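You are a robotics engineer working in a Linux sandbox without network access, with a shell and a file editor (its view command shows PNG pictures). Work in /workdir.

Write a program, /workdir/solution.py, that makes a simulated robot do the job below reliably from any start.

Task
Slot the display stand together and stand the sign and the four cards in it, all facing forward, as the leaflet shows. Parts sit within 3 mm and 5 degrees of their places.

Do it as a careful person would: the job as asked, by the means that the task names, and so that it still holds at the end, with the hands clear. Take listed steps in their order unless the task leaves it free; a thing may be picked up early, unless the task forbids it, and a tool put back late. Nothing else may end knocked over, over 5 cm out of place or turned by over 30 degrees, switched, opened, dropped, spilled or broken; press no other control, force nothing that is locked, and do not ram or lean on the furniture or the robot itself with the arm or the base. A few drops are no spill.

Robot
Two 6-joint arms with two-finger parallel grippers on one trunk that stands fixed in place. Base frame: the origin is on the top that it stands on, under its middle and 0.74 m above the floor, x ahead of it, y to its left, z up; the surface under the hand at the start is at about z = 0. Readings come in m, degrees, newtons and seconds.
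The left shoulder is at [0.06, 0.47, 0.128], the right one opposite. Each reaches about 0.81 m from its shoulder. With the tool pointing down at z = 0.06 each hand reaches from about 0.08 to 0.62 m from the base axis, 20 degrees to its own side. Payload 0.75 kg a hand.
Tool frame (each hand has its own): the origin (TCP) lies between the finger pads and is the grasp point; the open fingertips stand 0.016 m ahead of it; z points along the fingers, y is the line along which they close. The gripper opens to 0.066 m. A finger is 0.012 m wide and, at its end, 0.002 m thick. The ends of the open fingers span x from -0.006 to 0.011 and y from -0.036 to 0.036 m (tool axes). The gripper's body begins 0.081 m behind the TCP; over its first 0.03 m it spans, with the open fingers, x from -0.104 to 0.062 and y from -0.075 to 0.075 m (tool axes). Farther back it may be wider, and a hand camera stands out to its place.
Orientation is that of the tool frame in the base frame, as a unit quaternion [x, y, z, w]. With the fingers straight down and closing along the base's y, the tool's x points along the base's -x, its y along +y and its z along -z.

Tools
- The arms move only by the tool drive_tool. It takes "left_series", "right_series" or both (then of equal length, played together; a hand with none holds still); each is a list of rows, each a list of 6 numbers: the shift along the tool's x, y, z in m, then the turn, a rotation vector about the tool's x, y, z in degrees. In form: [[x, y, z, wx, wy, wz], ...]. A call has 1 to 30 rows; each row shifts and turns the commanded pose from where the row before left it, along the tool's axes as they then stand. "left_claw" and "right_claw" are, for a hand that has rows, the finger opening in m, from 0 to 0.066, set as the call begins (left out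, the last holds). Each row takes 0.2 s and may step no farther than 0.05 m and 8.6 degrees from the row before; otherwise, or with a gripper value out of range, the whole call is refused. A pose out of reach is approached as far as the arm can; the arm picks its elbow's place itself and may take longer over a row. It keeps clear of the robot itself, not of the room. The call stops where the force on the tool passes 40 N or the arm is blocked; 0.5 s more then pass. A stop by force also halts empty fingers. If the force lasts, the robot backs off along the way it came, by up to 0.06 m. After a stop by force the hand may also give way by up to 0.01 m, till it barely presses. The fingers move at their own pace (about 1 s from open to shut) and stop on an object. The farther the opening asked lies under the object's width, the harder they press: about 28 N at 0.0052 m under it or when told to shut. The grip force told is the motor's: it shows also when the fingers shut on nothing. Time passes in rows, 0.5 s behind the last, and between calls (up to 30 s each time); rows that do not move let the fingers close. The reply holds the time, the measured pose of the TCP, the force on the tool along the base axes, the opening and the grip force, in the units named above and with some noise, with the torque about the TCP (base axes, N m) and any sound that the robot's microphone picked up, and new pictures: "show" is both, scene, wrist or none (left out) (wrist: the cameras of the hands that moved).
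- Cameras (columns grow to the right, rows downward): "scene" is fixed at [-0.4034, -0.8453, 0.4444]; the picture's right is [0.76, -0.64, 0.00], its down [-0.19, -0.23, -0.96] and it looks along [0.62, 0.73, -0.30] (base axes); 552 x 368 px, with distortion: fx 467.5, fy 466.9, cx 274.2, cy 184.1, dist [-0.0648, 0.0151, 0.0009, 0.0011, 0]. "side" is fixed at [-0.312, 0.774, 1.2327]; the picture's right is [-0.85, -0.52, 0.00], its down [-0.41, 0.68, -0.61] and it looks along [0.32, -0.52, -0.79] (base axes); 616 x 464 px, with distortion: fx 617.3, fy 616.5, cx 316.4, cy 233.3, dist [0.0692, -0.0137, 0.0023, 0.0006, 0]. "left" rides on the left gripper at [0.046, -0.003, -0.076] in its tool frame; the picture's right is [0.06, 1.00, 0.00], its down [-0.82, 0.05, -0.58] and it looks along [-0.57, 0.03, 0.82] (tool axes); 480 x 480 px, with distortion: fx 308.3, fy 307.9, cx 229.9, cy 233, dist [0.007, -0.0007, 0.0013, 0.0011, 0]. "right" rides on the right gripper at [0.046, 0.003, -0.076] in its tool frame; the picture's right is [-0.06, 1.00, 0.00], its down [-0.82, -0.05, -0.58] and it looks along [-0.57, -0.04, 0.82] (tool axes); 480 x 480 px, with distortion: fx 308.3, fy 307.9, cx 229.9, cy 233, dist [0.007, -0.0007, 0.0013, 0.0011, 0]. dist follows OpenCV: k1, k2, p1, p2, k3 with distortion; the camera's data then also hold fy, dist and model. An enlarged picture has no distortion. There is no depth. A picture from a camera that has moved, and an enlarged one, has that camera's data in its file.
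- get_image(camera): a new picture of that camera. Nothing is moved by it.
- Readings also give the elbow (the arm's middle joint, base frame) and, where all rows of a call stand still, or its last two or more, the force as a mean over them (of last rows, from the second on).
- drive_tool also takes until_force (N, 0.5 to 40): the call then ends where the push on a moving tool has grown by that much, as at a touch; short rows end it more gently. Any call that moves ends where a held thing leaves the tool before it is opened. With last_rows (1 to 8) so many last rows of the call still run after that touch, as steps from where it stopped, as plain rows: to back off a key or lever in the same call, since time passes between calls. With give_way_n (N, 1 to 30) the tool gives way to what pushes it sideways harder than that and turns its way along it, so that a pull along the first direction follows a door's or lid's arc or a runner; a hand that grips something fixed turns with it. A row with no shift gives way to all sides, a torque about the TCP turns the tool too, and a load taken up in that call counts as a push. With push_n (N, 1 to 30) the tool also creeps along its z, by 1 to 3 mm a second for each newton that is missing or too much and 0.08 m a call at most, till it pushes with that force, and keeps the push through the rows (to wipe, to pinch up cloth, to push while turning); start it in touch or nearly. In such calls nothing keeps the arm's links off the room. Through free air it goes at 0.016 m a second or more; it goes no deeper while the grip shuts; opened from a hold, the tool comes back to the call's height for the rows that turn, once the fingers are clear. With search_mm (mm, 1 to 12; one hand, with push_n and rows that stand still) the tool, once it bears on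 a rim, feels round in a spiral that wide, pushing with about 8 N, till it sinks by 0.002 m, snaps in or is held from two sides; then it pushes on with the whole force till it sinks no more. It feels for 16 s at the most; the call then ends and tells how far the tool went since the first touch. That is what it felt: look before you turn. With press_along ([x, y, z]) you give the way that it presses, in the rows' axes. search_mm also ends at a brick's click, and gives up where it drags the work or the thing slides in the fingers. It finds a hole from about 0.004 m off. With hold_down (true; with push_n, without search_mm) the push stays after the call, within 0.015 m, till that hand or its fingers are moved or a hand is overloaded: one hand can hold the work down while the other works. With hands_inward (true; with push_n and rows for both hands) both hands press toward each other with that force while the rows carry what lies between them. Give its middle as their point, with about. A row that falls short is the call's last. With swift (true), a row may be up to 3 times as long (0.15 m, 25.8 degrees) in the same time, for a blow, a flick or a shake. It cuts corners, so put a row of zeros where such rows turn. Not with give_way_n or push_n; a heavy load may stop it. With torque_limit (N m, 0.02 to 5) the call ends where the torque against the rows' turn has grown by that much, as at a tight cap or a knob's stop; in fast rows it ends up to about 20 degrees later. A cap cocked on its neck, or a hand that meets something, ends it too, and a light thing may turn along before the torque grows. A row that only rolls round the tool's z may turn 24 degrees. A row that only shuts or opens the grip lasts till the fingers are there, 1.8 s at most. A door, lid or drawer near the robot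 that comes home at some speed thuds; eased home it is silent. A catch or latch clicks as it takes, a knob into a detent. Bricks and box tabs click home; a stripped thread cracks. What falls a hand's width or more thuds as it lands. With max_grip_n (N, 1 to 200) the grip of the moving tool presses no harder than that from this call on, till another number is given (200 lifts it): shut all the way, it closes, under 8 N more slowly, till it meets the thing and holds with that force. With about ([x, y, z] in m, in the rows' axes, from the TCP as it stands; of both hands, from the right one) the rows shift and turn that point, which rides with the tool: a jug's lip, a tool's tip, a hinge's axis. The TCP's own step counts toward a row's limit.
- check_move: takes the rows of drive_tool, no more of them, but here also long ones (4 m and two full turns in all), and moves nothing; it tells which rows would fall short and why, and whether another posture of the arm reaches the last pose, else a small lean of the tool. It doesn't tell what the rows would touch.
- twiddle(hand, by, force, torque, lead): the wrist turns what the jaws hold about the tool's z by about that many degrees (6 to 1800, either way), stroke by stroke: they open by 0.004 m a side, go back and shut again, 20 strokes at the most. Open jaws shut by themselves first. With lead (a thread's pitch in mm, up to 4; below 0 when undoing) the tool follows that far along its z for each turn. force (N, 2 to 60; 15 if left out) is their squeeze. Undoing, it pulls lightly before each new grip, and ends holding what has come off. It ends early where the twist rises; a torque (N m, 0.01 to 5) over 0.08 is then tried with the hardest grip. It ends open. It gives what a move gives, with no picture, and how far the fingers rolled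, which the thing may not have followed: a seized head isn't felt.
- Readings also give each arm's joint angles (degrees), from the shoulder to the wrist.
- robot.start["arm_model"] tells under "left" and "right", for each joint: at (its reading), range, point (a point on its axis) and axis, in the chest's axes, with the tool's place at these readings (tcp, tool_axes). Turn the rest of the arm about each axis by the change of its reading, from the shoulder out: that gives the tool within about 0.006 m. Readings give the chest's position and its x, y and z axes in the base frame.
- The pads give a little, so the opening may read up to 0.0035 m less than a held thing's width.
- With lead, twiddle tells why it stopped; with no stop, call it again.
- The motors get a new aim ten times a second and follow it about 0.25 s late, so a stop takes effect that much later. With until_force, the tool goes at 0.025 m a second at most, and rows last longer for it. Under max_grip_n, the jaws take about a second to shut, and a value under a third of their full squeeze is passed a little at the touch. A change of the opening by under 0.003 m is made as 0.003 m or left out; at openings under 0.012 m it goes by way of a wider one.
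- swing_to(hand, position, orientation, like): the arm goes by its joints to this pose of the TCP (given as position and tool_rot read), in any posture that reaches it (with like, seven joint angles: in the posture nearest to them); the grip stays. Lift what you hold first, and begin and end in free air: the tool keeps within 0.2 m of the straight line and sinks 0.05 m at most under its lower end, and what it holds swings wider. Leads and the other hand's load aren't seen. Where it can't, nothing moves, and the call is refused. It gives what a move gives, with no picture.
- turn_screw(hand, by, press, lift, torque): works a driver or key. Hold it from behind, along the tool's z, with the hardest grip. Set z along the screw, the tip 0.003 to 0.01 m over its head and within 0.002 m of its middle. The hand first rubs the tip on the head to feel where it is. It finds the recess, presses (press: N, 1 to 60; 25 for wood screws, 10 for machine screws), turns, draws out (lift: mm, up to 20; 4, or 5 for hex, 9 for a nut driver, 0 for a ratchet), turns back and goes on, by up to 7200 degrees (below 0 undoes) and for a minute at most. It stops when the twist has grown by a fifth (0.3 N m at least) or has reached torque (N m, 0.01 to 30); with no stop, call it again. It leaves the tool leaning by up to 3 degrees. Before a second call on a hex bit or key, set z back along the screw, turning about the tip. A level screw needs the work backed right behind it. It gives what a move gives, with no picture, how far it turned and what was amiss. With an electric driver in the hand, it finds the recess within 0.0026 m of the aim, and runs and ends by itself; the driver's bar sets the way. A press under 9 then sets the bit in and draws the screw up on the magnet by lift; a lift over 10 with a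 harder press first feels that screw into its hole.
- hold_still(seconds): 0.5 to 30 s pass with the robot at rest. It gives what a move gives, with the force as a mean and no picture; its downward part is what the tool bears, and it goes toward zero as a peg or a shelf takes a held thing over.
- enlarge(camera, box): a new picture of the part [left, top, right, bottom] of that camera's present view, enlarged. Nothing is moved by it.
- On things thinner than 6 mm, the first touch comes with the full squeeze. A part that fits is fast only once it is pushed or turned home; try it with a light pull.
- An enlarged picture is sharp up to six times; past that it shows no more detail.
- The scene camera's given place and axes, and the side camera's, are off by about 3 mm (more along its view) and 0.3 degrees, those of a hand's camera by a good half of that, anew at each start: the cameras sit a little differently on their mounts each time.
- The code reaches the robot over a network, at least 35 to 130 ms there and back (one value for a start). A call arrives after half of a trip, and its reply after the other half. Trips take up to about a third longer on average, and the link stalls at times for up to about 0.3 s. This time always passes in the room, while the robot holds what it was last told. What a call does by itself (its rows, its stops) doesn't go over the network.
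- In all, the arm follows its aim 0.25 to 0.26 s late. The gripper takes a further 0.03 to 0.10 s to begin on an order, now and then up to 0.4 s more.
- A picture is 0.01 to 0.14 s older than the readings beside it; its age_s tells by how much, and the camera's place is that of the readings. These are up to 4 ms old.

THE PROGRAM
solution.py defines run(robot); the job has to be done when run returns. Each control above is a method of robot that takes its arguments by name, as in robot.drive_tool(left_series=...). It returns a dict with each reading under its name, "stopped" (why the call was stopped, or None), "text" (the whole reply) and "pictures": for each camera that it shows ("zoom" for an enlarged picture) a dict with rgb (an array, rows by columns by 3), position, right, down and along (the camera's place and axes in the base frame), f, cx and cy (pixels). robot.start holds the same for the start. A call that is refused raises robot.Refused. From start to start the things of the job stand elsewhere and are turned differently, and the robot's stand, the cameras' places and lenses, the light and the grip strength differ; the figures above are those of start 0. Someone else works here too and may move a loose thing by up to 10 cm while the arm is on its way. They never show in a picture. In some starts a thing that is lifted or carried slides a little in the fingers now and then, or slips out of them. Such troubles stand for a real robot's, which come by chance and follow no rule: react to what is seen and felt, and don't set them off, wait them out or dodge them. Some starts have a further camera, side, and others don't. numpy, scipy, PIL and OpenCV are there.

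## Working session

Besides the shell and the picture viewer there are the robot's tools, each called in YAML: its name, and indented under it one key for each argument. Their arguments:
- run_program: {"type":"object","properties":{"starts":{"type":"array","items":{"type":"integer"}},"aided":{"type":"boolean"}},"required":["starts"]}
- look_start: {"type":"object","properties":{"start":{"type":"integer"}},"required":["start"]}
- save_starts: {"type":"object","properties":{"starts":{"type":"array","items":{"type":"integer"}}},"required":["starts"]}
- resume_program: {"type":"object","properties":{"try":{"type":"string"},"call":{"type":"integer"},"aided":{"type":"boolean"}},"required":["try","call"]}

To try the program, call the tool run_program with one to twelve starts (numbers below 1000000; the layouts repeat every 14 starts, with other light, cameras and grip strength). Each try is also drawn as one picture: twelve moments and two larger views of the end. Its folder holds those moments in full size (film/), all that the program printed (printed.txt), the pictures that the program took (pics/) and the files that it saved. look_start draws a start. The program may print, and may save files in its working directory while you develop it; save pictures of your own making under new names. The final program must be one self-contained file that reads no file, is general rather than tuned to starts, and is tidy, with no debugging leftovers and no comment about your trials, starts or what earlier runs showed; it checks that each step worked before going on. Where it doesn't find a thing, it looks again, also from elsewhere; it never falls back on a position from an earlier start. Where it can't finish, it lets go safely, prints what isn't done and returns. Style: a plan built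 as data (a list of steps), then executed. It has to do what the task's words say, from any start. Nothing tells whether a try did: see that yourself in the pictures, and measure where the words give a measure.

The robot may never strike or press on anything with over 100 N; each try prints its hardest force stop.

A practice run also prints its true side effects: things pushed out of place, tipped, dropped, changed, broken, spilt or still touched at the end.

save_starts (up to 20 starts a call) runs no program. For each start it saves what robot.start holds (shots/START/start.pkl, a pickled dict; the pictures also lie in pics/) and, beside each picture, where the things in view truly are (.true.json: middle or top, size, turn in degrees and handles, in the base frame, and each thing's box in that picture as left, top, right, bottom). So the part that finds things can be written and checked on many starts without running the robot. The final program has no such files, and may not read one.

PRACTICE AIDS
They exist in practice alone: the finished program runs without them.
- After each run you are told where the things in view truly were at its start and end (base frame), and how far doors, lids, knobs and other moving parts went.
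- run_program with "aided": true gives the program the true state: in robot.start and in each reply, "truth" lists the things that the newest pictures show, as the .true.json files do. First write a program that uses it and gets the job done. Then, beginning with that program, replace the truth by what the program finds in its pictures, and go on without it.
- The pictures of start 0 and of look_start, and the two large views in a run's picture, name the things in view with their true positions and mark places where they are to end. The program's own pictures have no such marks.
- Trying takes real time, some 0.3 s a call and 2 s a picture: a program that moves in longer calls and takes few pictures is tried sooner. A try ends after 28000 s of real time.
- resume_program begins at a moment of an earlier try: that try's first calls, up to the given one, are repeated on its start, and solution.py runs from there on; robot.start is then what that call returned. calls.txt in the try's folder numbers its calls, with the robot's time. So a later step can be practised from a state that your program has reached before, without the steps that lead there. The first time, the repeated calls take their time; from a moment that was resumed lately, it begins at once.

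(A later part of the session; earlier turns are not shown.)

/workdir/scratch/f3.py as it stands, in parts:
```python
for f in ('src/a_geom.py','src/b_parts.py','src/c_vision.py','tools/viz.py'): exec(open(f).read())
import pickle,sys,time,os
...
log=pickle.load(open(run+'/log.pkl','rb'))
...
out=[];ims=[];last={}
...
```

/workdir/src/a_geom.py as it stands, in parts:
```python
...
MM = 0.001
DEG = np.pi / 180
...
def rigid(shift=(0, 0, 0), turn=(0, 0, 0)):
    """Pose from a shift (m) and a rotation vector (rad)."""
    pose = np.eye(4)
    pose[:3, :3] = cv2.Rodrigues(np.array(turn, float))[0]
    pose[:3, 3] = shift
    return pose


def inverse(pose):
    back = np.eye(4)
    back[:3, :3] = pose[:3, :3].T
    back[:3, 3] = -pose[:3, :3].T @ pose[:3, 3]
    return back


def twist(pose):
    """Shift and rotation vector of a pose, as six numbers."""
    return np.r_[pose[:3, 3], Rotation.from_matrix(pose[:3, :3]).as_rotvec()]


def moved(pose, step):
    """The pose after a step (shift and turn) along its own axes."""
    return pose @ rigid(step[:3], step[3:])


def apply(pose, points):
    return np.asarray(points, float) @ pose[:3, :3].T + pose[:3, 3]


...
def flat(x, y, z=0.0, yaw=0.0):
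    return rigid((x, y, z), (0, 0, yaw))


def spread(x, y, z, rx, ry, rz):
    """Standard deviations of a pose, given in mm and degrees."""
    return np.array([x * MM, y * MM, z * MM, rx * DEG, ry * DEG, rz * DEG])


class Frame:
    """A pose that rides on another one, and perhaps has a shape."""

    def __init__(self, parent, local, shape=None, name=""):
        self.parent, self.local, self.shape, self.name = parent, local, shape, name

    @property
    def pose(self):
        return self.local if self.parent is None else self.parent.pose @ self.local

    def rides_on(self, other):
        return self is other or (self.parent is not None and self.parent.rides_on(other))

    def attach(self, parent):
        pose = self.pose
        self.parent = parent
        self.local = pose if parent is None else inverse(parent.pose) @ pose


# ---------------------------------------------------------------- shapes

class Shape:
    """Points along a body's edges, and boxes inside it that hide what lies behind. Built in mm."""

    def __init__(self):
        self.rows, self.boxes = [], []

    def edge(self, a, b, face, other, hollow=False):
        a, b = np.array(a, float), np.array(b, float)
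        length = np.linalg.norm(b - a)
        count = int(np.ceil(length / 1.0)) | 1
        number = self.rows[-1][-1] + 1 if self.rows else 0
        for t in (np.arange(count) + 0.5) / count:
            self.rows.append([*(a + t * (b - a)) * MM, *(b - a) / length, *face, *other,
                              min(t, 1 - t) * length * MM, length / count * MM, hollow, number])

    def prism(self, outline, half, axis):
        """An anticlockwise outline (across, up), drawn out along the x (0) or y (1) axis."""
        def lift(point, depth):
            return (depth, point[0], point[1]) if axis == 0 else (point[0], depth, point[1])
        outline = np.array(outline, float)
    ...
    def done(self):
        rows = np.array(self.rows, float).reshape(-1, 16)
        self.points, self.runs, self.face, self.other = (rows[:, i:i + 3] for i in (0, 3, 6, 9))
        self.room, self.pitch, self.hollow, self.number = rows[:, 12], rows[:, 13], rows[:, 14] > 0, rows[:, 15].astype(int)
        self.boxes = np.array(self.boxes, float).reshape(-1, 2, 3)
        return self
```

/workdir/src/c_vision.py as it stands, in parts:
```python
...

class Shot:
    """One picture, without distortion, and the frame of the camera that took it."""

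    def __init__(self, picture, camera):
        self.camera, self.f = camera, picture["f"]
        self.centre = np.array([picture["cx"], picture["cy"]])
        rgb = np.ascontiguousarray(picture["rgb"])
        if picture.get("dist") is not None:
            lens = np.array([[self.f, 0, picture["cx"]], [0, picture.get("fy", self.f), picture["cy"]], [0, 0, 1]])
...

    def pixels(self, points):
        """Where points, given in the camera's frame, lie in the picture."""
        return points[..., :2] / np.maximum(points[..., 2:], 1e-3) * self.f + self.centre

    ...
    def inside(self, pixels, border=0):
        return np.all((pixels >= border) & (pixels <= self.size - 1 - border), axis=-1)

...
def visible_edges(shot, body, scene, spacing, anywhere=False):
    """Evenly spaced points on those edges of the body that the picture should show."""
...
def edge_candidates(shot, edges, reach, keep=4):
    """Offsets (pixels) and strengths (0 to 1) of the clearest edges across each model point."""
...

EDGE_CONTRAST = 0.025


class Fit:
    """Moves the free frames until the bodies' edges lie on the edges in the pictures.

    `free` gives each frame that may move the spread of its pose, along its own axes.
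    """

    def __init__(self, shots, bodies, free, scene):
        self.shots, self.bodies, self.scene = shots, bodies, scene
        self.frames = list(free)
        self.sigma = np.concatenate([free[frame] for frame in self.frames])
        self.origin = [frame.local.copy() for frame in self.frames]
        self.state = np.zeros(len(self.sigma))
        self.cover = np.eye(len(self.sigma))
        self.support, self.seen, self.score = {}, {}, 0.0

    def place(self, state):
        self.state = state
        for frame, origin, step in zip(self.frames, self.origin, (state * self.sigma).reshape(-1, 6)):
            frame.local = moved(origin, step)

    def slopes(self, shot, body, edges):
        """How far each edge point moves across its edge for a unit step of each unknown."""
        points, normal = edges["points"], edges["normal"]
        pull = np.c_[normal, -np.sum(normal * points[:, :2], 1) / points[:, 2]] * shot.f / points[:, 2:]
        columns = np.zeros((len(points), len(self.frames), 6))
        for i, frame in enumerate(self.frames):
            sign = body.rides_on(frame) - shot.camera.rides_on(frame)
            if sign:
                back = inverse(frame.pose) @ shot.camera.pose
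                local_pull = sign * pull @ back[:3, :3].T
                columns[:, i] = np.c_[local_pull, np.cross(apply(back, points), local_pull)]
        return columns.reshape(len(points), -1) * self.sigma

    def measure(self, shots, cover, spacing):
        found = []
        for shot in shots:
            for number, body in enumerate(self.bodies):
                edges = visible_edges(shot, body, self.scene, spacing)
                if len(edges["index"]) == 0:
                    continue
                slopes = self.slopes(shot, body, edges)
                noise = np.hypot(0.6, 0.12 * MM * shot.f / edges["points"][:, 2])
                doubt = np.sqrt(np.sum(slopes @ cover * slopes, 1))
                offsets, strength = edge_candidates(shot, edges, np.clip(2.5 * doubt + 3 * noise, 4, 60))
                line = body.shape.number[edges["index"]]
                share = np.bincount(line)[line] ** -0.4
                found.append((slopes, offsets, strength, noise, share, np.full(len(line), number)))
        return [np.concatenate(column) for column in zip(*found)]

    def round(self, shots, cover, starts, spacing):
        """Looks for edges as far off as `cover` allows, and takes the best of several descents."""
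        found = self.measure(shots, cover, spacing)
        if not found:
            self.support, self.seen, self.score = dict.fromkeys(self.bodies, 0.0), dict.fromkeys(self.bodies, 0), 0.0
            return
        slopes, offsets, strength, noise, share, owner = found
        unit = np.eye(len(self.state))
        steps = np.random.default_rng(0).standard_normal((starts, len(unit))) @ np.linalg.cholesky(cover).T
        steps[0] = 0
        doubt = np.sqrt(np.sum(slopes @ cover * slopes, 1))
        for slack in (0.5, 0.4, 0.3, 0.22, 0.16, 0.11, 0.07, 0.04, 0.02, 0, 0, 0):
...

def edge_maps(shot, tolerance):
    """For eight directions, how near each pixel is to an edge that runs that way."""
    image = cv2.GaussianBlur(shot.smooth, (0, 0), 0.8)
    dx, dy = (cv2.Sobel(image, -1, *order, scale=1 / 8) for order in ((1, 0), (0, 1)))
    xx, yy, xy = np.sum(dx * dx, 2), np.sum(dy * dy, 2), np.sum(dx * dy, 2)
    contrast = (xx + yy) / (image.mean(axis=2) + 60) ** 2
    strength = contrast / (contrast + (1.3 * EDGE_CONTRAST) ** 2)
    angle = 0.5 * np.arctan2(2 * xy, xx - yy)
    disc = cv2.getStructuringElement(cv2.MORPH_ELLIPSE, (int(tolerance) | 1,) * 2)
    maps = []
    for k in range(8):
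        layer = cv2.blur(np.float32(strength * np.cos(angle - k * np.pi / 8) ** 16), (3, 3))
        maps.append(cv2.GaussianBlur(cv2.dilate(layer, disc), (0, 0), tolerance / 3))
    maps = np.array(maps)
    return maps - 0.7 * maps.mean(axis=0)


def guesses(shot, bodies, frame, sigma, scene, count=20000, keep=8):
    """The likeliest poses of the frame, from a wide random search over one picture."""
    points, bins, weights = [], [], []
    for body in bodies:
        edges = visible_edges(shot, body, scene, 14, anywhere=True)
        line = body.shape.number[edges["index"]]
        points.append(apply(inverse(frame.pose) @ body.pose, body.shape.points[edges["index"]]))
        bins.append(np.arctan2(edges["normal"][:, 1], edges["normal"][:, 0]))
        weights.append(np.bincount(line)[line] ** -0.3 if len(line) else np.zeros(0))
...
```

```bash
cd /workdir && mkdir -p old && cp src/* old/ && python3 - <<'EOF'
s=open('src/a_geom.py').read()
a=s.index('class Frame:'); b=s.index('# ---------------------------------------------------------------- shapes')
s=s[:a]+'''class Frame:
    """A pose that rides on another one, and perhaps has a shape."""

    gain = np.eye(6)

    def __init__(self, parent, local, shape=None, name=""):
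        self.parent, self.local, self.shape, self.name = parent, local, shape, name

    @property
    def pose(self):
        return self.local if self.parent is None else self.parent.pose @ self.local

    def rides_on(self, other):
        return self is other or (self.parent is not None and self.parent.rides_on(other))

    def attach(self, parent):
        pose = self.pose
        self.parent = parent
        self.local = pose if parent is None else inverse(parent.pose) @ pose

    def state(self):
        return self.local

    def shift(self, origin, step):
        """Takes the state that lies a step (six numbers) from an earlier one."""
        self.local = moved(origin, step)


class Belief:
    """How well the frames are known: one covariance over the steps of all of them."""

    def __init__(self):
        self.frames, self.cover = [], np.zeros((0, 0))

    def span(self, frames):
        return np.concatenate([6 * self.frames.index(frame) + np.arange(6) for frame in frames])

    def reset(self, frame, sigma):
        """Forgets what was known of the frame; it now has this spread along its own axes."""
        if frame not in self.frames:
            self.frames.append(frame)
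            self.cover = np.pad(self.cover, (0, 6))
        span = self.span([frame])
        self.cover[span] = self.cover[:, span] = 0
        self.blur(frame, sigma)
        return frame

    def blur(self, frame, sigma):
        span = self.span([frame])
        self.cover[span, span] += sigma ** 2

    def root(self, frames):
        span = self.span(frames)
        return np.linalg.cholesky(self.cover[np.ix_(span, span)])

    def adopt(self, fit):
        """Takes over what a fit found, for its own frames and for those linked with them."""
        gain = np.linalg.solve(fit.root, self.cover[self.span(fit.frames)]).T
        fit.undo()
        for frame, step in zip(self.frames, (gain @ fit.state).reshape(-1, 6)):
            frame.shift(frame.state(), step)
        self.cover -= gain @ (np.eye(len(fit.state)) - fit.cover) @ gain.T
        self.cover = (self.cover + self.cover.T) / 2


'''+s[b:]
open('src/a_geom.py','w').write(s)

s=open('src/b_parts.py').read()
s+='''

def card_shape(half=37, height=105, thick=1.0):
    shape = Shape()
    shape.prism([(-half, 0), (half, 0), (half, height), (-half, height)], thick, 0)
    shape.box((-0.7, 0.3 - half, 0.3), (0.7, half - 0.3, height - 0.3))
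    return shape.done()


def sign_shape(half=85, height=122, thick=1.0, tab=12, inner=4, outer=78):
    shape = Shape()
    tabs = [point for a, b in ((-outer, -inner), (inner, outer)) for point in ((a, tab), (a, 0), (b, 0), (b, tab))]
    shape.prism([(-half, tab), *tabs, (half, tab), (half, height), (-half, height)], thick, 0)
    shape.box((-0.7, 0.3 - half, tab), (0.7, half - 0.3, height - 0.3))
    return shape.done()


def block_shape(*boxes):
    """A thing that only hides others."""
    shape = Shape()
    for low, high in boxes:
        shape.box(low, high)
    return shape.done()


def finger_shape():
    """A tapering finger, with a margin; its pad lies in the plane y = 0."""
    return block_shape(*(((-7 - 0.28 * back, -1, 18 - back), (8 + 0.28 * back, 4 + 0.33 * back, 28 - back))
                         for back in range(10, 101, 10)))
'''
open('src/b_parts.py','w').write(s)

s=open('src/c_vision.py').read()
a=s.index('class Shot:'); b=s.index('    def pixels(self')
s=s[:a]+'''EDGE_CONTRAST = 0.025


class Shot:
    """One picture without distortion, and the frame of the camera that took it."""

    def __init__(self, picture, camera):
        self.camera, self.f = camera, picture["f"]
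        self.centre = np.array([picture["cx"], picture["cy"]])
        self.size = np.array(picture["rgb"].shape[1::-1])
        self.smooth = cv2.GaussianBlur(picture["rgb"].astype(np.float32), (0, 0), 0.8)

'''+s[b:]
s=s.replace('''EDGE_CONTRAST = 0.025


class Fit''','class Fit')
a=s.index('class Fit:'); b=s.index('    def measure(self')
s=s[:a]+'''class Fit:
    """Moves cameras and bodies, as far as the belief allows, till the bodies' edges lie on those in the pictures.

    The unknowns are scaled so that the belief about them is a standard normal one.
    """

    def __init__(self, belief, shots, bodies, scene):
        self.shots, self.bodies, self.scene = shots, bodies, scene
        movers = [*bodies, *(shot.camera for shot in shots)]
        self.frames = [frame for frame in belief.frames if any(mover.rides_on(frame) for mover in movers)]
        self.root = belief.root(self.frames)
        self.origin = [frame.state() for frame in self.frames]
        self.state, self.cover = np.zeros(len(self.root)), np.eye(len(self.root))
        self.support, self.seen, self.score = dict.fromkeys(bodies, 0.0), dict.fromkeys(bodies, 0), -np.inf

    def place(self, state):
        for frame, origin, step in zip(self.frames, self.origin, (self.root @ state).reshape(-1, 6)):
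            frame.shift(origin, step)

    def undo(self):
        self.place(0 * self.state)

    def slopes(self, camera, body, points, pull):
        """How far points of the body (in the camera's axes) move along `pull` for a unit step of each unknown."""
        columns = np.zeros((len(points), len(self.frames), 6))
        for i, frame in enumerate(self.frames):
            sign = body.rides_on(frame) - camera.rides_on(frame)
            if sign:
                back = inverse(frame.pose) @ camera.pose
                local_pull = sign * pull @ back[:3, :3].T
                columns[:, i] = np.c_[local_pull, np.cross(apply(back, points), local_pull)] @ frame.gain
        return columns.reshape(len(points), -1) @ self.root

    def leverage(self, camera, frame):
        """The step of a frame, as the camera sees it, for a unit step of each unknown."""
        view = inverse(camera.pose) @ frame.pose
        axes = np.eye(3)
        points = apply(view, np.r_[0 * axes, axes[[1, 2, 0]]])
        rows = self.slopes(camera, frame, points, np.r_[axes, axes[[2, 0, 1]]] @ view[:3, :3].T)
        return np.r_[rows[:3], rows[3:] - rows[[2, 0, 1]]]

    def start_from(self, camera, frame, view):
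        """Begins at the likeliest state in which the camera sees the frame about so."""
        for _ in range(3):
            self.place(self.state)
            lever = self.leverage(camera, frame)
            gain = lever.T @ np.linalg.inv(lever @ lever.T + np.diag(spread(0.3, 0.3, 0.3, 0.1, 0.1, 0.1) ** 2))
            self.state = gain @ (twist(inverse(frame.pose) @ camera.pose @ view) + lever @ self.state)
        gain = lever.T @ np.linalg.inv(lever @ lever.T + np.diag(spread(2.5, 2.5, 4, 1.5, 1.5, 1.5) ** 2))
        self.cover = self.cover - gain @ lever
        return self

'''+'''    def measure(self, cover, spacing):
        found = []
        for shot in self.shots:
            for number, body in enumerate(self.bodies):
                edges = visible_edges(shot, body, self.scene, spacing)
                if len(edges["index"]) == 0:
                    continue
                points, normal = edges["points"], edges["normal"]
                pull = np.c_[normal, -np.sum(normal * points[:, :2], 1) / points[:, 2]] * shot.f / points[:, 2:]
                slopes = self.slopes(shot.camera, body, points, pull)
                noise = np.hypot(0.6, 0.12 * MM * shot.f / points[:, 2])
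                doubt = np.sqrt(np.sum(slopes @ cover * slopes, 1))
                offsets, strength = edge_candidates(shot, edges, np.clip(2.5 * doubt + 3 * noise, 4, 60))
                line = body.shape.number[edges["index"]]
                share = np.bincount(line)[line] ** -0.4
                found.append((slopes, offsets, strength, noise, share, np.full(len(line), number)))
        return [np.concatenate(column) for column in zip(*found)]

    def round(self, cover, starts, spacing):
        """Looks for edges as far off as `cover` allows, and takes the best of several descents."""
        self.place(self.state)
        found = self.measure(cover, spacing)
        if not found:
            return
        slopes, offsets, strength, noise, share, owner = found
        unit = np.eye(len(self.state))
        steps = np.random.default_rng(0).standard_normal((starts, len(unit))) @ np.linalg.cholesky(cover).T
        steps[0] = 0
        doubt = np.sqrt(np.sum(slopes @ cover * slopes, 1))
        for slack in (0.5, 0.4, 0.3, 0.22, 0.16, 0.11, 0.07, 0.04, 0.02, 0, 0, 0):
            width = np.hypot(noise, slack * doubt)
            miss = offsets - (steps @ slopes.T)[:, :, None]
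            liking = strength * np.exp(-0.25 * (miss / width[:, None]) ** 2)
            total = liking.sum(axis=2) + 1e-12
            miss = np.sum(liking * miss, axis=2) / total
            weight = total / (total + 0.3) * share / width ** 2
            normal = np.array([(slopes.T * row) @ slopes + unit for row in weight])
            gradient = (weight * miss) @ slopes - (self.state + steps)
            steps = steps + np.linalg.solve(normal, gradient[:, :, None])[:, :, 0]
        match = liking.max(axis=2)
        scores = 2 * match @ share - 0.5 * np.sum((self.state + steps) ** 2, axis=1)
        best = int(np.argmax(scores))
        self.state, self.cover, self.score = self.state + steps[best], np.linalg.inv(normal[best]), scores[best]
        for number, body in enumerate(self.bodies):
            mine = owner == number
            self.seen[body] = int(mine.sum())
            self.support[body] = float(match[best, mine].mean()) if mine.any() else 0.0

    def run(self, starts):
        """Fits in three ever finer rounds. The frames are left as they were."""
        first = self.cover
        self.round(first, starts, 16)
        self.round(9 * self.cover + 0.05 * first, max(1, starts // 3), 14)
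        self.round(4 * self.cover + 0.001 * first, 1, 12)
        self.undo()
        return self


'''+s[s.index('def edge_maps'):s.index('def guesses')]+'''def guesses(shot, bodies, frame, root, scene, count=20000, keep=8):
    """The likeliest poses of the frame before the camera, from a random search that `root` spreads."""
    points, bins, weights = [], [], []
    for body in bodies:
        edges = visible_edges(shot, body, scene, 14, anywhere=True)
        line = body.shape.number[edges["index"]]
        points.append(apply(inverse(frame.pose) @ body.pose, body.shape.points[edges["index"]]))
        bins.append(np.arctan2(edges["normal"][:, 1], edges["normal"][:, 0]))
        weights.append(np.bincount(line)[line] ** -0.3 if len(line) else np.zeros(0))
    points, bins, weights = np.concatenate(points), np.concatenate(bins), np.concatenate(weights)
    if len(points) < 10:
        return []
    random = np.random.default_rng(1)
    chosen = random.permutation(len(points))[:160]
    points, bins, weights = points[chosen], bins[chosen], weights[chosen]
    to_camera = inverse(shot.camera.pose) @ frame.pose

    def view(states):
        steps = states @ root.T
        turns = np.float32(to_camera[:3, :3] @ Rotation.from_rotvec(steps[:, 3:]).as_matrix())
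        shifts = np.float32(apply(to_camera, steps[:, :3]))
        return shot.pixels(np.float32(points) @ turns.transpose(0, 2, 1) + shifts[:, None])

    def rate(states, maps):
        scores = []
        for part in np.array_split(states, len(states) // 4000 + 1):
            pixels = view(part)
            roll = part @ root[3:].T @ to_camera[2, :3]
            layer = np.rint((bins + roll[:, None]) * 8 / np.pi).astype(int) % 8
            u, v = np.moveaxis(np.clip(pixels + 0.5, 0, shot.size - 1).astype(int), 2, 0)
            found = np.where(shot.inside(pixels), maps[layer, v, u], 0.1)
            scores.append(found @ weights / weights.sum() - 0.002 * np.sum(part ** 2, 1))
        return np.concatenate(scores)

    def distinct(states, scores, number, gap):
        order = np.argsort(-scores)[:40 * number]
        pixels, kept = view(states[order]), []
        for i in range(len(order)):
            if not kept or np.linalg.norm(pixels[kept] - pixels[i], axis=2).mean(axis=1).min() > gap:
                kept.append(i)
                if len(kept) == number:
                    break
        return states[order[kept]]

    coarse, fine = edge_maps(shot, 13), edge_maps(shot, 5)
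    states = random.standard_normal((count, 6)) * 1.2
    states[0] = 0
    states = distinct(states, rate(states, coarse), 5 * keep, 8)
    motion = (view(0.01 * np.eye(6)) - view(np.zeros((1, 6)))).reshape(6, -1) / 0.01
    effect, directions = np.linalg.eigh(motion @ motion.T / len(points))
    for maps, step in ((coarse, 6), (coarse, 4), (fine, 3), (fine, 2), (fine, 1.5)):
        stride = directions * np.minimum(step / np.sqrt(np.abs(effect) + 1e-9), 0.5)
        trials = states[:, None] + random.standard_normal((len(states), 50, 6)) @ stride.T
        trials[:, 0] = states
        scores = rate(trials.reshape(-1, 6), maps).reshape(len(states), -1)
        states, scores = trials[np.arange(len(states)), scores.argmax(axis=1)], scores.max(axis=1)
    return [moved(to_camera, root @ state) for state in distinct(states, scores, keep, 5)]


def search(belief, shots, bodies, scene, frame):
    """The best fit from several guesses at where the frame lies in the first picture."""
    camera = shots[0].camera
    fit = Fit(belief, shots, bodies, scene)
    lever = fit.leverage(camera, frame)
    root = np.linalg.cholesky(lever @ lever.T + 1e-12 * np.eye(6))
    views = guesses(shots[0], [body for body in bodies if body.rides_on(frame)], frame, root, scene)
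    fits = [Fit(belief, shots, bodies, scene).start_from(camera, frame, view).run(8) for view in views]
    return max([fit, *fits], key=lambda fit: fit.score)
'''
open('src/c_vision.py','w').write(s)
EOF
cat > src/d_arm.py <<'EOF'


# ---------------------------------------------------------------- the arms

JOINTS = [0, 1, 3, 4, 5, 6]
SHOULDER, WRIST = [1], [3, 4, 5]
FULL_OPENING = 0.066
PICTURE = 480


class Trouble(Exception):
    """A step did not work out."""


def pointing_down(x, y, z, yaw=0.0, pitch=0.0):
    """A hand pose; at a yaw of 0 degrees its camera looks ahead, and a pitch below 0 raises its view."""
    return flat(x, y, z, yaw * DEG) @ rigid(turn=(0, np.pi + pitch * DEG, 0))


def camera_pose(picture):
    pose = rigid(picture["position"])
    axes = np.array([picture["right"], picture["down"], picture["along"]]).T
    pose[:3, :3] = Rotation.from_matrix(axes).as_matrix()
    return pose


class Joints(Frame):
    """The pose that an arm's joints give. Its state is how far they truly lie from their readings."""

    def __init__(self, model, chest):
        super().__init__(None, np.eye(4))
        self.points = np.array(model["point"])[JOINTS] + chest
        self.axes = np.array(model["axis"], float)[JOINTS]
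        self.axes /= np.linalg.norm(self.axes, axis=1)[:, None]
        self.zero = np.array(model["at"])[JOINTS] * DEG
        self.tool = rigid(np.add(model["tcp"], chest))
        self.tool[:3, :3] = Rotation.from_matrix(np.transpose(model["tool_axes"])).as_matrix()
        self.angles, self.errors = self.zero, np.zeros(6)

    def forward(self, angles):
        """The tool's pose, and its step along its own axes for a turn of each joint."""
        pose, points, axes = np.eye(4), [], []
        for point, axis, turn in zip(self.points, self.axes, angles - self.zero):
            points.append(apply(pose, point))
            axes.append(pose[:3, :3] @ axis)
            pose = pose @ rigid(point, axis * turn) @ rigid(-point)
        pose = pose @ self.tool
        return pose, np.c_[np.cross(axes, pose[:3, 3] - points) @ pose[:3, :3], axes @ pose[:3, :3]].T

    def solve(self, pose, angles):
        for _ in range(4):
            here, gain = self.forward(angles)
            angles = angles + np.linalg.solve(gain, twist(inverse(here) @ pose))
        return angles

    def state(self):
        return self.errors

    def shift(self, origin, step=0):
        self.errors = origin + step
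        self.local, self.gain = self.forward(self.angles + self.errors)


class Arm:
    """One arm: where its hand and camera truly are, and moves that make up for the joints' friction."""

    def __init__(self, robot, side, belief):
        self.robot, self.side, self.belief = robot, side, belief
        start = robot.start
        self.joints = Joints(start["arm_model"][side], np.array(start["chest position"]))
        self.hand = Frame(self.joints, np.eye(4), block_shape(((-70, -75, -200), (62, 75, -81))))
        self.mount = inverse(self.reading(start)) @ camera_pose(start["pictures"][side])
        self.camera = Frame(self.hand, self.mount)
        self.lens = start["pictures"][side]
        self.fingers = [Frame(self.hand, np.eye(4), finger_shape()) for _ in range(2)]
        belief.reset(self.joints, np.array([0.8, 0.8, 0.8, 2.5, 2.5, 2.5]) * DEG)
        belief.reset(self.camera, spread(2, 2, 2, 0.2, 0.2, 0.2))
        self.last_view = None
        self.read(start)
        self.bias = np.zeros((2, 6))
        self.aim = self.joints.angles + self.lag(self.joints.angles, np.zeros(6)) / 2

    def reading(self, reply):
        pose = rigid(reply[self.side + "_position"])
        pose[:3, :3] = Rotation.from_quat(reply[self.side + "_tool_rot"]).as_matrix()
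        return pose

    def stands_at(self, reading, angles):
        self.joints.angles = self.joints.solve(reading, angles)
        self.joints.shift(self.joints.errors)

    def read(self, reply):
        self.stands_at(self.reading(reply), np.array(reply[self.side + "_joint angles"])[JOINTS] * DEG)
        self.opening = reply[self.side + "_grip_width"]
        for finger, turn in zip(self.fingers, (0, np.pi)):
            finger.local = flat(0, 0, 0, turn) @ flat(0, self.opening / 2)

    def shoot(self, points=None):
        """A picture, enlarged so that it just shows these points, or else the whole view."""
        box = [0, 0, PICTURE, PICTURE]
        if points is not None:
            seen = apply(inverse(self.camera.pose), points)
            pixels = seen[:, :2] / np.maximum(seen[:, 2:], 0.01) * self.lens["f"] + (self.lens["cx"], self.lens["cy"])
            low, high = np.clip(pixels.min(axis=0), 0, PICTURE), np.clip(pixels.max(axis=0), 0, PICTURE)
            size = int(np.clip(max(high - low) + 24, PICTURE // 5, PICTURE))
            left, top = (int(corner) for corner in np.clip((low + high - size) / 2, 0, PICTURE - size))
            box = [left, top, left + size, top + size]
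        picture = self.robot.enlarge(camera=self.side, box=box)["pictures"]["zoom"]
        self.stands_at(camera_pose(picture) @ inverse(self.mount), self.joints.angles)
        self.expect_drift()
        return Shot(picture, self.camera)

    def expect_drift(self):
        """What the joints' errors leave unexplained changes as the arm moves."""
        if self.last_view is None or np.abs(self.joints.angles - self.last_view).max() > 8 * DEG:
            self.hand.local = np.eye(4)
            self.belief.reset(self.hand, spread(0.9, 0.9, 0.9, 0.22, 0.22, 0.22))
            self.belief.blur(self.joints, np.full(6, 0.04 * DEG))
        else:
            self.belief.blur(self.hand, spread(0.35, 0.35, 0.35, 0.1, 0.1, 0.1))
        self.last_view = self.joints.angles

    def lag(self, angles, way):
        """How far each joint's aim must lie from it to keep it turning this way (1 or -1)."""
        reach = np.linalg.norm(self.joints.forward(angles)[0][:2, 3] - self.joints.points[0, :2])
        middle = np.array([0, 0.45 - 4 * reach, -0.3, 0, -0.15, 0])
        band = np.array([0.1, 0.15 + 2.5 * reach, 0.25, 0.14, 0.2, 0.15])
        return (middle + way * band) * DEG + np.where(way > 0, self.bias[1], self.bias[0])

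    def follow(self, path, opening=None, rest=1, learn=True):
        """Leads the joints through these angles, one set to a row. Joints that need not turn are left alone."""
        aims, last, way = [self.aim], self.joints.angles, np.zeros(6)
        for angles in path:
            turning = np.abs(angles - last) > 0.02 * DEG
            way, last = np.where(turning, np.sign(angles - last), way), np.where(turning, angles, last)
            aim = np.where(turning, angles + self.lag(angles, way), aims[-1])
            step = twist(inverse(self.joints.forward(aims[-1])[0]) @ self.joints.forward(aim)[0])
            pieces = int(max(np.linalg.norm(step[:3]) / 0.045, np.linalg.norm(step[3:]) / (8 * DEG))) + 1
            aims.extend(np.linspace(aims[-1], aim, pieces + 1)[1:])
        poses = [self.joints.forward(aim)[0] for aim in aims]
        rows = [(twist(inverse(a) @ b) / [1, 1, 1, DEG, DEG, DEG]).tolist() for a, b in zip(poses, poses[1:])]
        rows += [[0.0] * 6] * rest
        claw = {} if opening is None else {self.side + "_claw": opening}
        for first in range(0, len(rows), 30):
            reply = self.robot.drive_tool(**{self.side + "_series": rows[first:first + 30]}, **claw)
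            self.read(reply)
            if reply["stopped"]:
                self.aim = self.joints.angles + self.lag(self.joints.angles, np.zeros(6))
                raise Trouble(f"the {self.side} arm was stopped: {reply['stopped']}")
        self.aim = aims[-1]
        if learn:
            short = np.clip(last - self.joints.angles, -DEG, DEG)
            self.bias += 0.7 * short * np.array([way < 0, way > 0])

    def line(self, goal, pace=0.035, start=None):
        """Joint angles along the straight way to a true pose of the hand, eased in and out."""
        start = self.hand.pose if start is None else start
        step = twist(inverse(start) @ goal)
        count = int(1.3 * max(np.linalg.norm(step[:3]) / pace, np.linalg.norm(step[3:]) / (200 * DEG * pace))) + 1
        path, angles = [], self.joints.angles + self.joints.errors
        for t in np.arange(1, count + 1) / count:
            pose = moved(start, step * (t - 0.08 * np.sin(2 * np.pi * t)))
            angles = self.joints.solve(pose @ inverse(self.hand.local), angles)
            path.append(angles - self.joints.errors)
        return path

    def move(self, goal, within=None, pace=0.035, opening=None):
        """Takes the hand to a pose and, if asked, corrects till it is so near to it."""
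        self.follow(self.line(goal, pace), opening, rest=2)
        for _ in range(4):
            if within is None or np.linalg.norm(twist(inverse(self.hand.pose) @ goal) * [1, 1, 1, 0.1, 0.1, 0.1]) < within:
                break
            self.follow(self.line(goal, pace))

    def travel(self, goal, height, opening=None):
        """Goes to a pose by way of a safe height."""
        here, there = self.hand.pose.copy(), goal.copy()
        here[2, 3], there[2, 3] = max(here[2, 3], height), max(there[2, 3], height)
        if here[2, 3] > self.hand.pose[2, 3] + 0.01:
            self.follow(self.line(here), rest=0, learn=False)
        if there[2, 3] > goal[2, 3] + 0.01:
            self.follow(self.line(there), opening, rest=0, learn=False)
        self.move(goal, opening=opening)

    def grip(self, opening):
        self.follow([], opening, rest=3)
EOF
cat > scratch/h1.py <<'EOF'
for f in ('src/a_geom.py','src/b_parts.py','src/c_vision.py','src/d_arm.py','tools/viz.py'): exec(open(f).read())
import pickle
for S in (3,10):
    L=pickle.load(open(f'runs/007_start{S}/log.pkl','rb'))
    print([ (l[0],list(l[4])) for l in L if l[4]][:5], sorted(f[-13:-5] for f in glob.glob(f'runs/007_start{S}/pics/*.json'))[:12])
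EOF
python3 scratch/h1.py; cat scratch/f3.py | head -30
```

```text
[(3, ['left']), (5, ['left']), (7, ['left']), (9, ['left']), (11, ['left'])] ['000_left', '000_side', '003_left', '006_left', '009_left', '00_right', '00_scene', '011_left', '013_left', '016_left', '018_left', '020_left']
[(3, ['left']), (5, ['left']), (7, ['left']), (9, ['left']), (11, ['left'])] ['000_left', '000_side', '003_left', '006_left', '009_left', '00_right', '00_scene', '011_left', '013_left', '016_left', '018_left', '020_left']
for f in ('src/a_geom.py','src/b_parts.py','src/c_vision.py','tools/viz.py'): exec(open(f).read())
import pickle,sys,time,os
S=int(sys.argv[1]); run=f'runs/007_start{S}'
PL,LE,CH=plinth_shape(),ledge_shape(),cheek_shape()
tr=json.load(open(f'shots/{S}/pics/000_scene.true.json'))['things']
scene=[]
for t in tr:
    k={'oak plinth':(PL,0),'stepped cheek':(CH,.020),'slotted ledge':(LE,.008)}.get(t['name'])
    if k: scene.append(Frame(None,flat(*t['centre'][:2],k[1],(t['yaw']+90)*DEG),k[0]))
log=pickle.load(open(run+'/log.pkl','rb'))
fs=sorted(glob.glob(run+'/pics/*.json'))[4:]
ent=[l for l in log if l[4]]
print(len(fs),len(ent))
out=[];ims=[];last={}
for f,l in zip(fs,ent):
    n=int(os.path.basename(f)[:3]); p=loadpic(run,n); h=list(l[4])[0]
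    T0=campose(p); cam=Frame(None,T0); s=Shot(p,cam); t=time.time()
    if h in last and np.linalg.norm(last[h][0][:3,3]-T0[:3,3])<0.02:
        cam.local=T0@last[h][1]; fit=Fit([s],scene[:1],{cam:spread(1,1,1,.5,.5,.5)},scene).run()
    else:
        fit=search(s,scene,cam,spread(7,7,7,3,3,4),{cam:spread(4,4,4,1.5,1.5,1.5)},scene)
        fit=Fit([s],scene,{cam:spread(2,2,2,1,1,1),**{b:spread(.4,.4,.01,.01,.01,.3) for b in scene[1:]}},scene).run(); 
        for fr,o in zip(fit.frames[1:],fit.origin[1:]): fr.local=o
        print(n,h,show6(twist(inverse(T0)@cam.local)),[round(v,2) for v in fit.support.values()],round(time.time()-t,2))
        ims.append(draw(s,scene,scene)); 
    last[h]=(T0,inverse(T0)@cam.local)
    out.append((n,h,T0,cam.local.copy(),l[3],l[5][h],fit.score))
pickle.dump(out,open(f'scratch/err{S}.pkl','wb'))
sheet(ims,6,'scratch/m.png'); Image.open('scratch/m.png').resize((1920,960)).save('scratch/m.png')
```

```bash
cd /workdir && python3 - <<'EOF'
import json,glob,numpy as np
np.set_printoptions(precision=1,suppress=True,linewidth=200)
for S in range(14):
    th={}
    for f in glob.glob(f'shots/{S}/pics/*.true.json'):
        for t in json.load(open(f))['things']: th[(t['name'],tuple(t['centre']))]=t
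    g=lambda n:[t for t in th.values() if n in t['name']]
    ch=sorted(g('stepped cheek'),key=lambda t:t['centre'][1]); le=sorted(g('slotted ledge'),key=lambda t:t['centre'][0])
    f=lambda t:np.r_[np.array(t['centre'][:2])*1000,t['yaw']+90]
    sg=f(g('stall sign')[0]); a=np.radians(sg[2]); R=np.array([[np.cos(a),np.sin(a)],[-np.sin(a),np.cos(a)]])
    print(S,f(g('oak plinth')[0]),'ch',(f(ch[0])+f(ch[1]))/2,'le',*[f(t) for t in le],'sign',sg,*[R@(f(g(c+' stall')[0])[:2]-sg[:2]) for c in('pink','purple','yellow','green')])
EOF
```

```text
0 [183. -13. -14.] ch [193. 236.   3.] le [-19. 230.   4.] [ 37. 228.   1.] [ 93. 227.   4.] sign [ 156. -267.   -6.] [-143.5   54.3] [-143.3  -52.3] [-73.   53.7] [-74. -52.]
1 [156.  -6.  -3.] ch [213. 240.   2.] le [  1. 236.   3.] [ 57. 234.   0.] [113. 232.   4.] sign [ 151. -252.   -7.] [-143.4   51.9] [-143.5  -53.9] [-73.9  52.4] [-73.  -53.3]
2 [140.  15.  -6.] ch [213.5 258.    4. ] le [  2. 248.   5.] [ 58. 247.   2.] [114. 247.   5.] sign [ 146. -255.   -2.] [-143.9   53. ] [-144.2  -53.1] [-73.9  53.5] [-74.2 -52.6]
3 [179.   2.   3.] ch [193. 246.   4.] le [-19. 236.   5.] [ 38. 236.   2.] [ 94. 235.   5.] sign [ 148. -262.   -3.] [-143.9   52.5] [-143.4  -53.6] [-73.8  52.2] [-73.3 -53.9]
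4 [164. -14.   8.] ch [191.5 234.    1. ] le [-21. 235.   2.] [ 35. 232.  -1.] [ 91. 229.   2.] sign [ 138. -257.   -4.] [-143.1   54.1] [-143.7  -52.2] [-72.9  54. ] [-73.5 -52.3]
5 [174. -10.   3.] ch [208. 233.  -7.] le [ -2. 262.  -6.] [ 53. 251.  -9.] [108. 241.  -5.] sign [ 138. -261.   -3.] [-144.    53.5] [-144.4  -52.6] [-73.9  53.2] [-74.3 -53. ]
6 [181.  -8.  -5.] ch [206. 254.   7.] le [ -5. 231.   8.] [ 51. 234.   5.] [107. 237.   9.] sign [ 152. -256.    2.] [-143.2   53. ] [-142.9  -53. ] [-73.2  52.6] [-73.9 -53.5]
7 [165. -13.   1.] ch [206.5 235.   -4. ] le [ -5. 253.  -3.] [ 51. 245.  -6.] [106. 238.  -2.] sign [ 160. -268.   -7.] [-143.5   52.9] [-142.6  -52.8] [-73.1  53.5] [-73.2 -52.3]
8 [151. -11.   0.] ch [195.5 231.   -1. ] le [-17. 239.   0.] [ 39. 234.  -3.] [ 95. 229.   0.] sign [ 140. -252.   -3.] [-143.    53.6] [-143.4  -52.6] [-72.9  53.3] [-73.3 -52.9]
9 [185.  -6.   0.] ch [198. 245.   5.] le [-14. 231.   6.] [ 42. 232.   3.] [ 98. 232.   6.] sign [ 139. -256.   -4.] [-143.1   54.1] [-143.7  -52.2] [-72.9  53. ] [-73.5 -52.3]
10 [165.  -2.   4.] ch [213.5 245.    2. ] le [  2. 242.   3.] [ 58. 240.   0.] [114. 238.   3.] sign [ 169. -239.    1.] [-144.1   52.5] [-143.   -53.5] [-74.1  52.3] [-72.9 -53.7]
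11 [186. -13.   3.] ch [198.5 240.   -4. ] le [-13. 260.  -3.] [ 43. 252.  -6.] [ 99. 243.  -3.] sign [ 150. -260.   -5.] [-143.3   54.7] [-144.   -51.8] [-73.   53.8] [-73.7 -52.6]
12 [138.  -6.   2.] ch [206.5 240.    2. ] le [ -6. 235.   3.] [ 51. 234.   0.] [107. 232.   4.] sign [ 146. -260.  -10.] [-144.4   52.7] [-142.9  -53.6] [-74.3  52.9] [-73.  -52.5]
13 [197.   1.   7.] ch [198. 253.   0.] le [-14. 259.   1.] [ 42. 254.  -2.] [ 98. 250.   1.] sign [ 160. -244.    2.] [-143.2   54. ] [-143.9  -52. ] [-73.2  53.6] [-73.9 -52.5]
```

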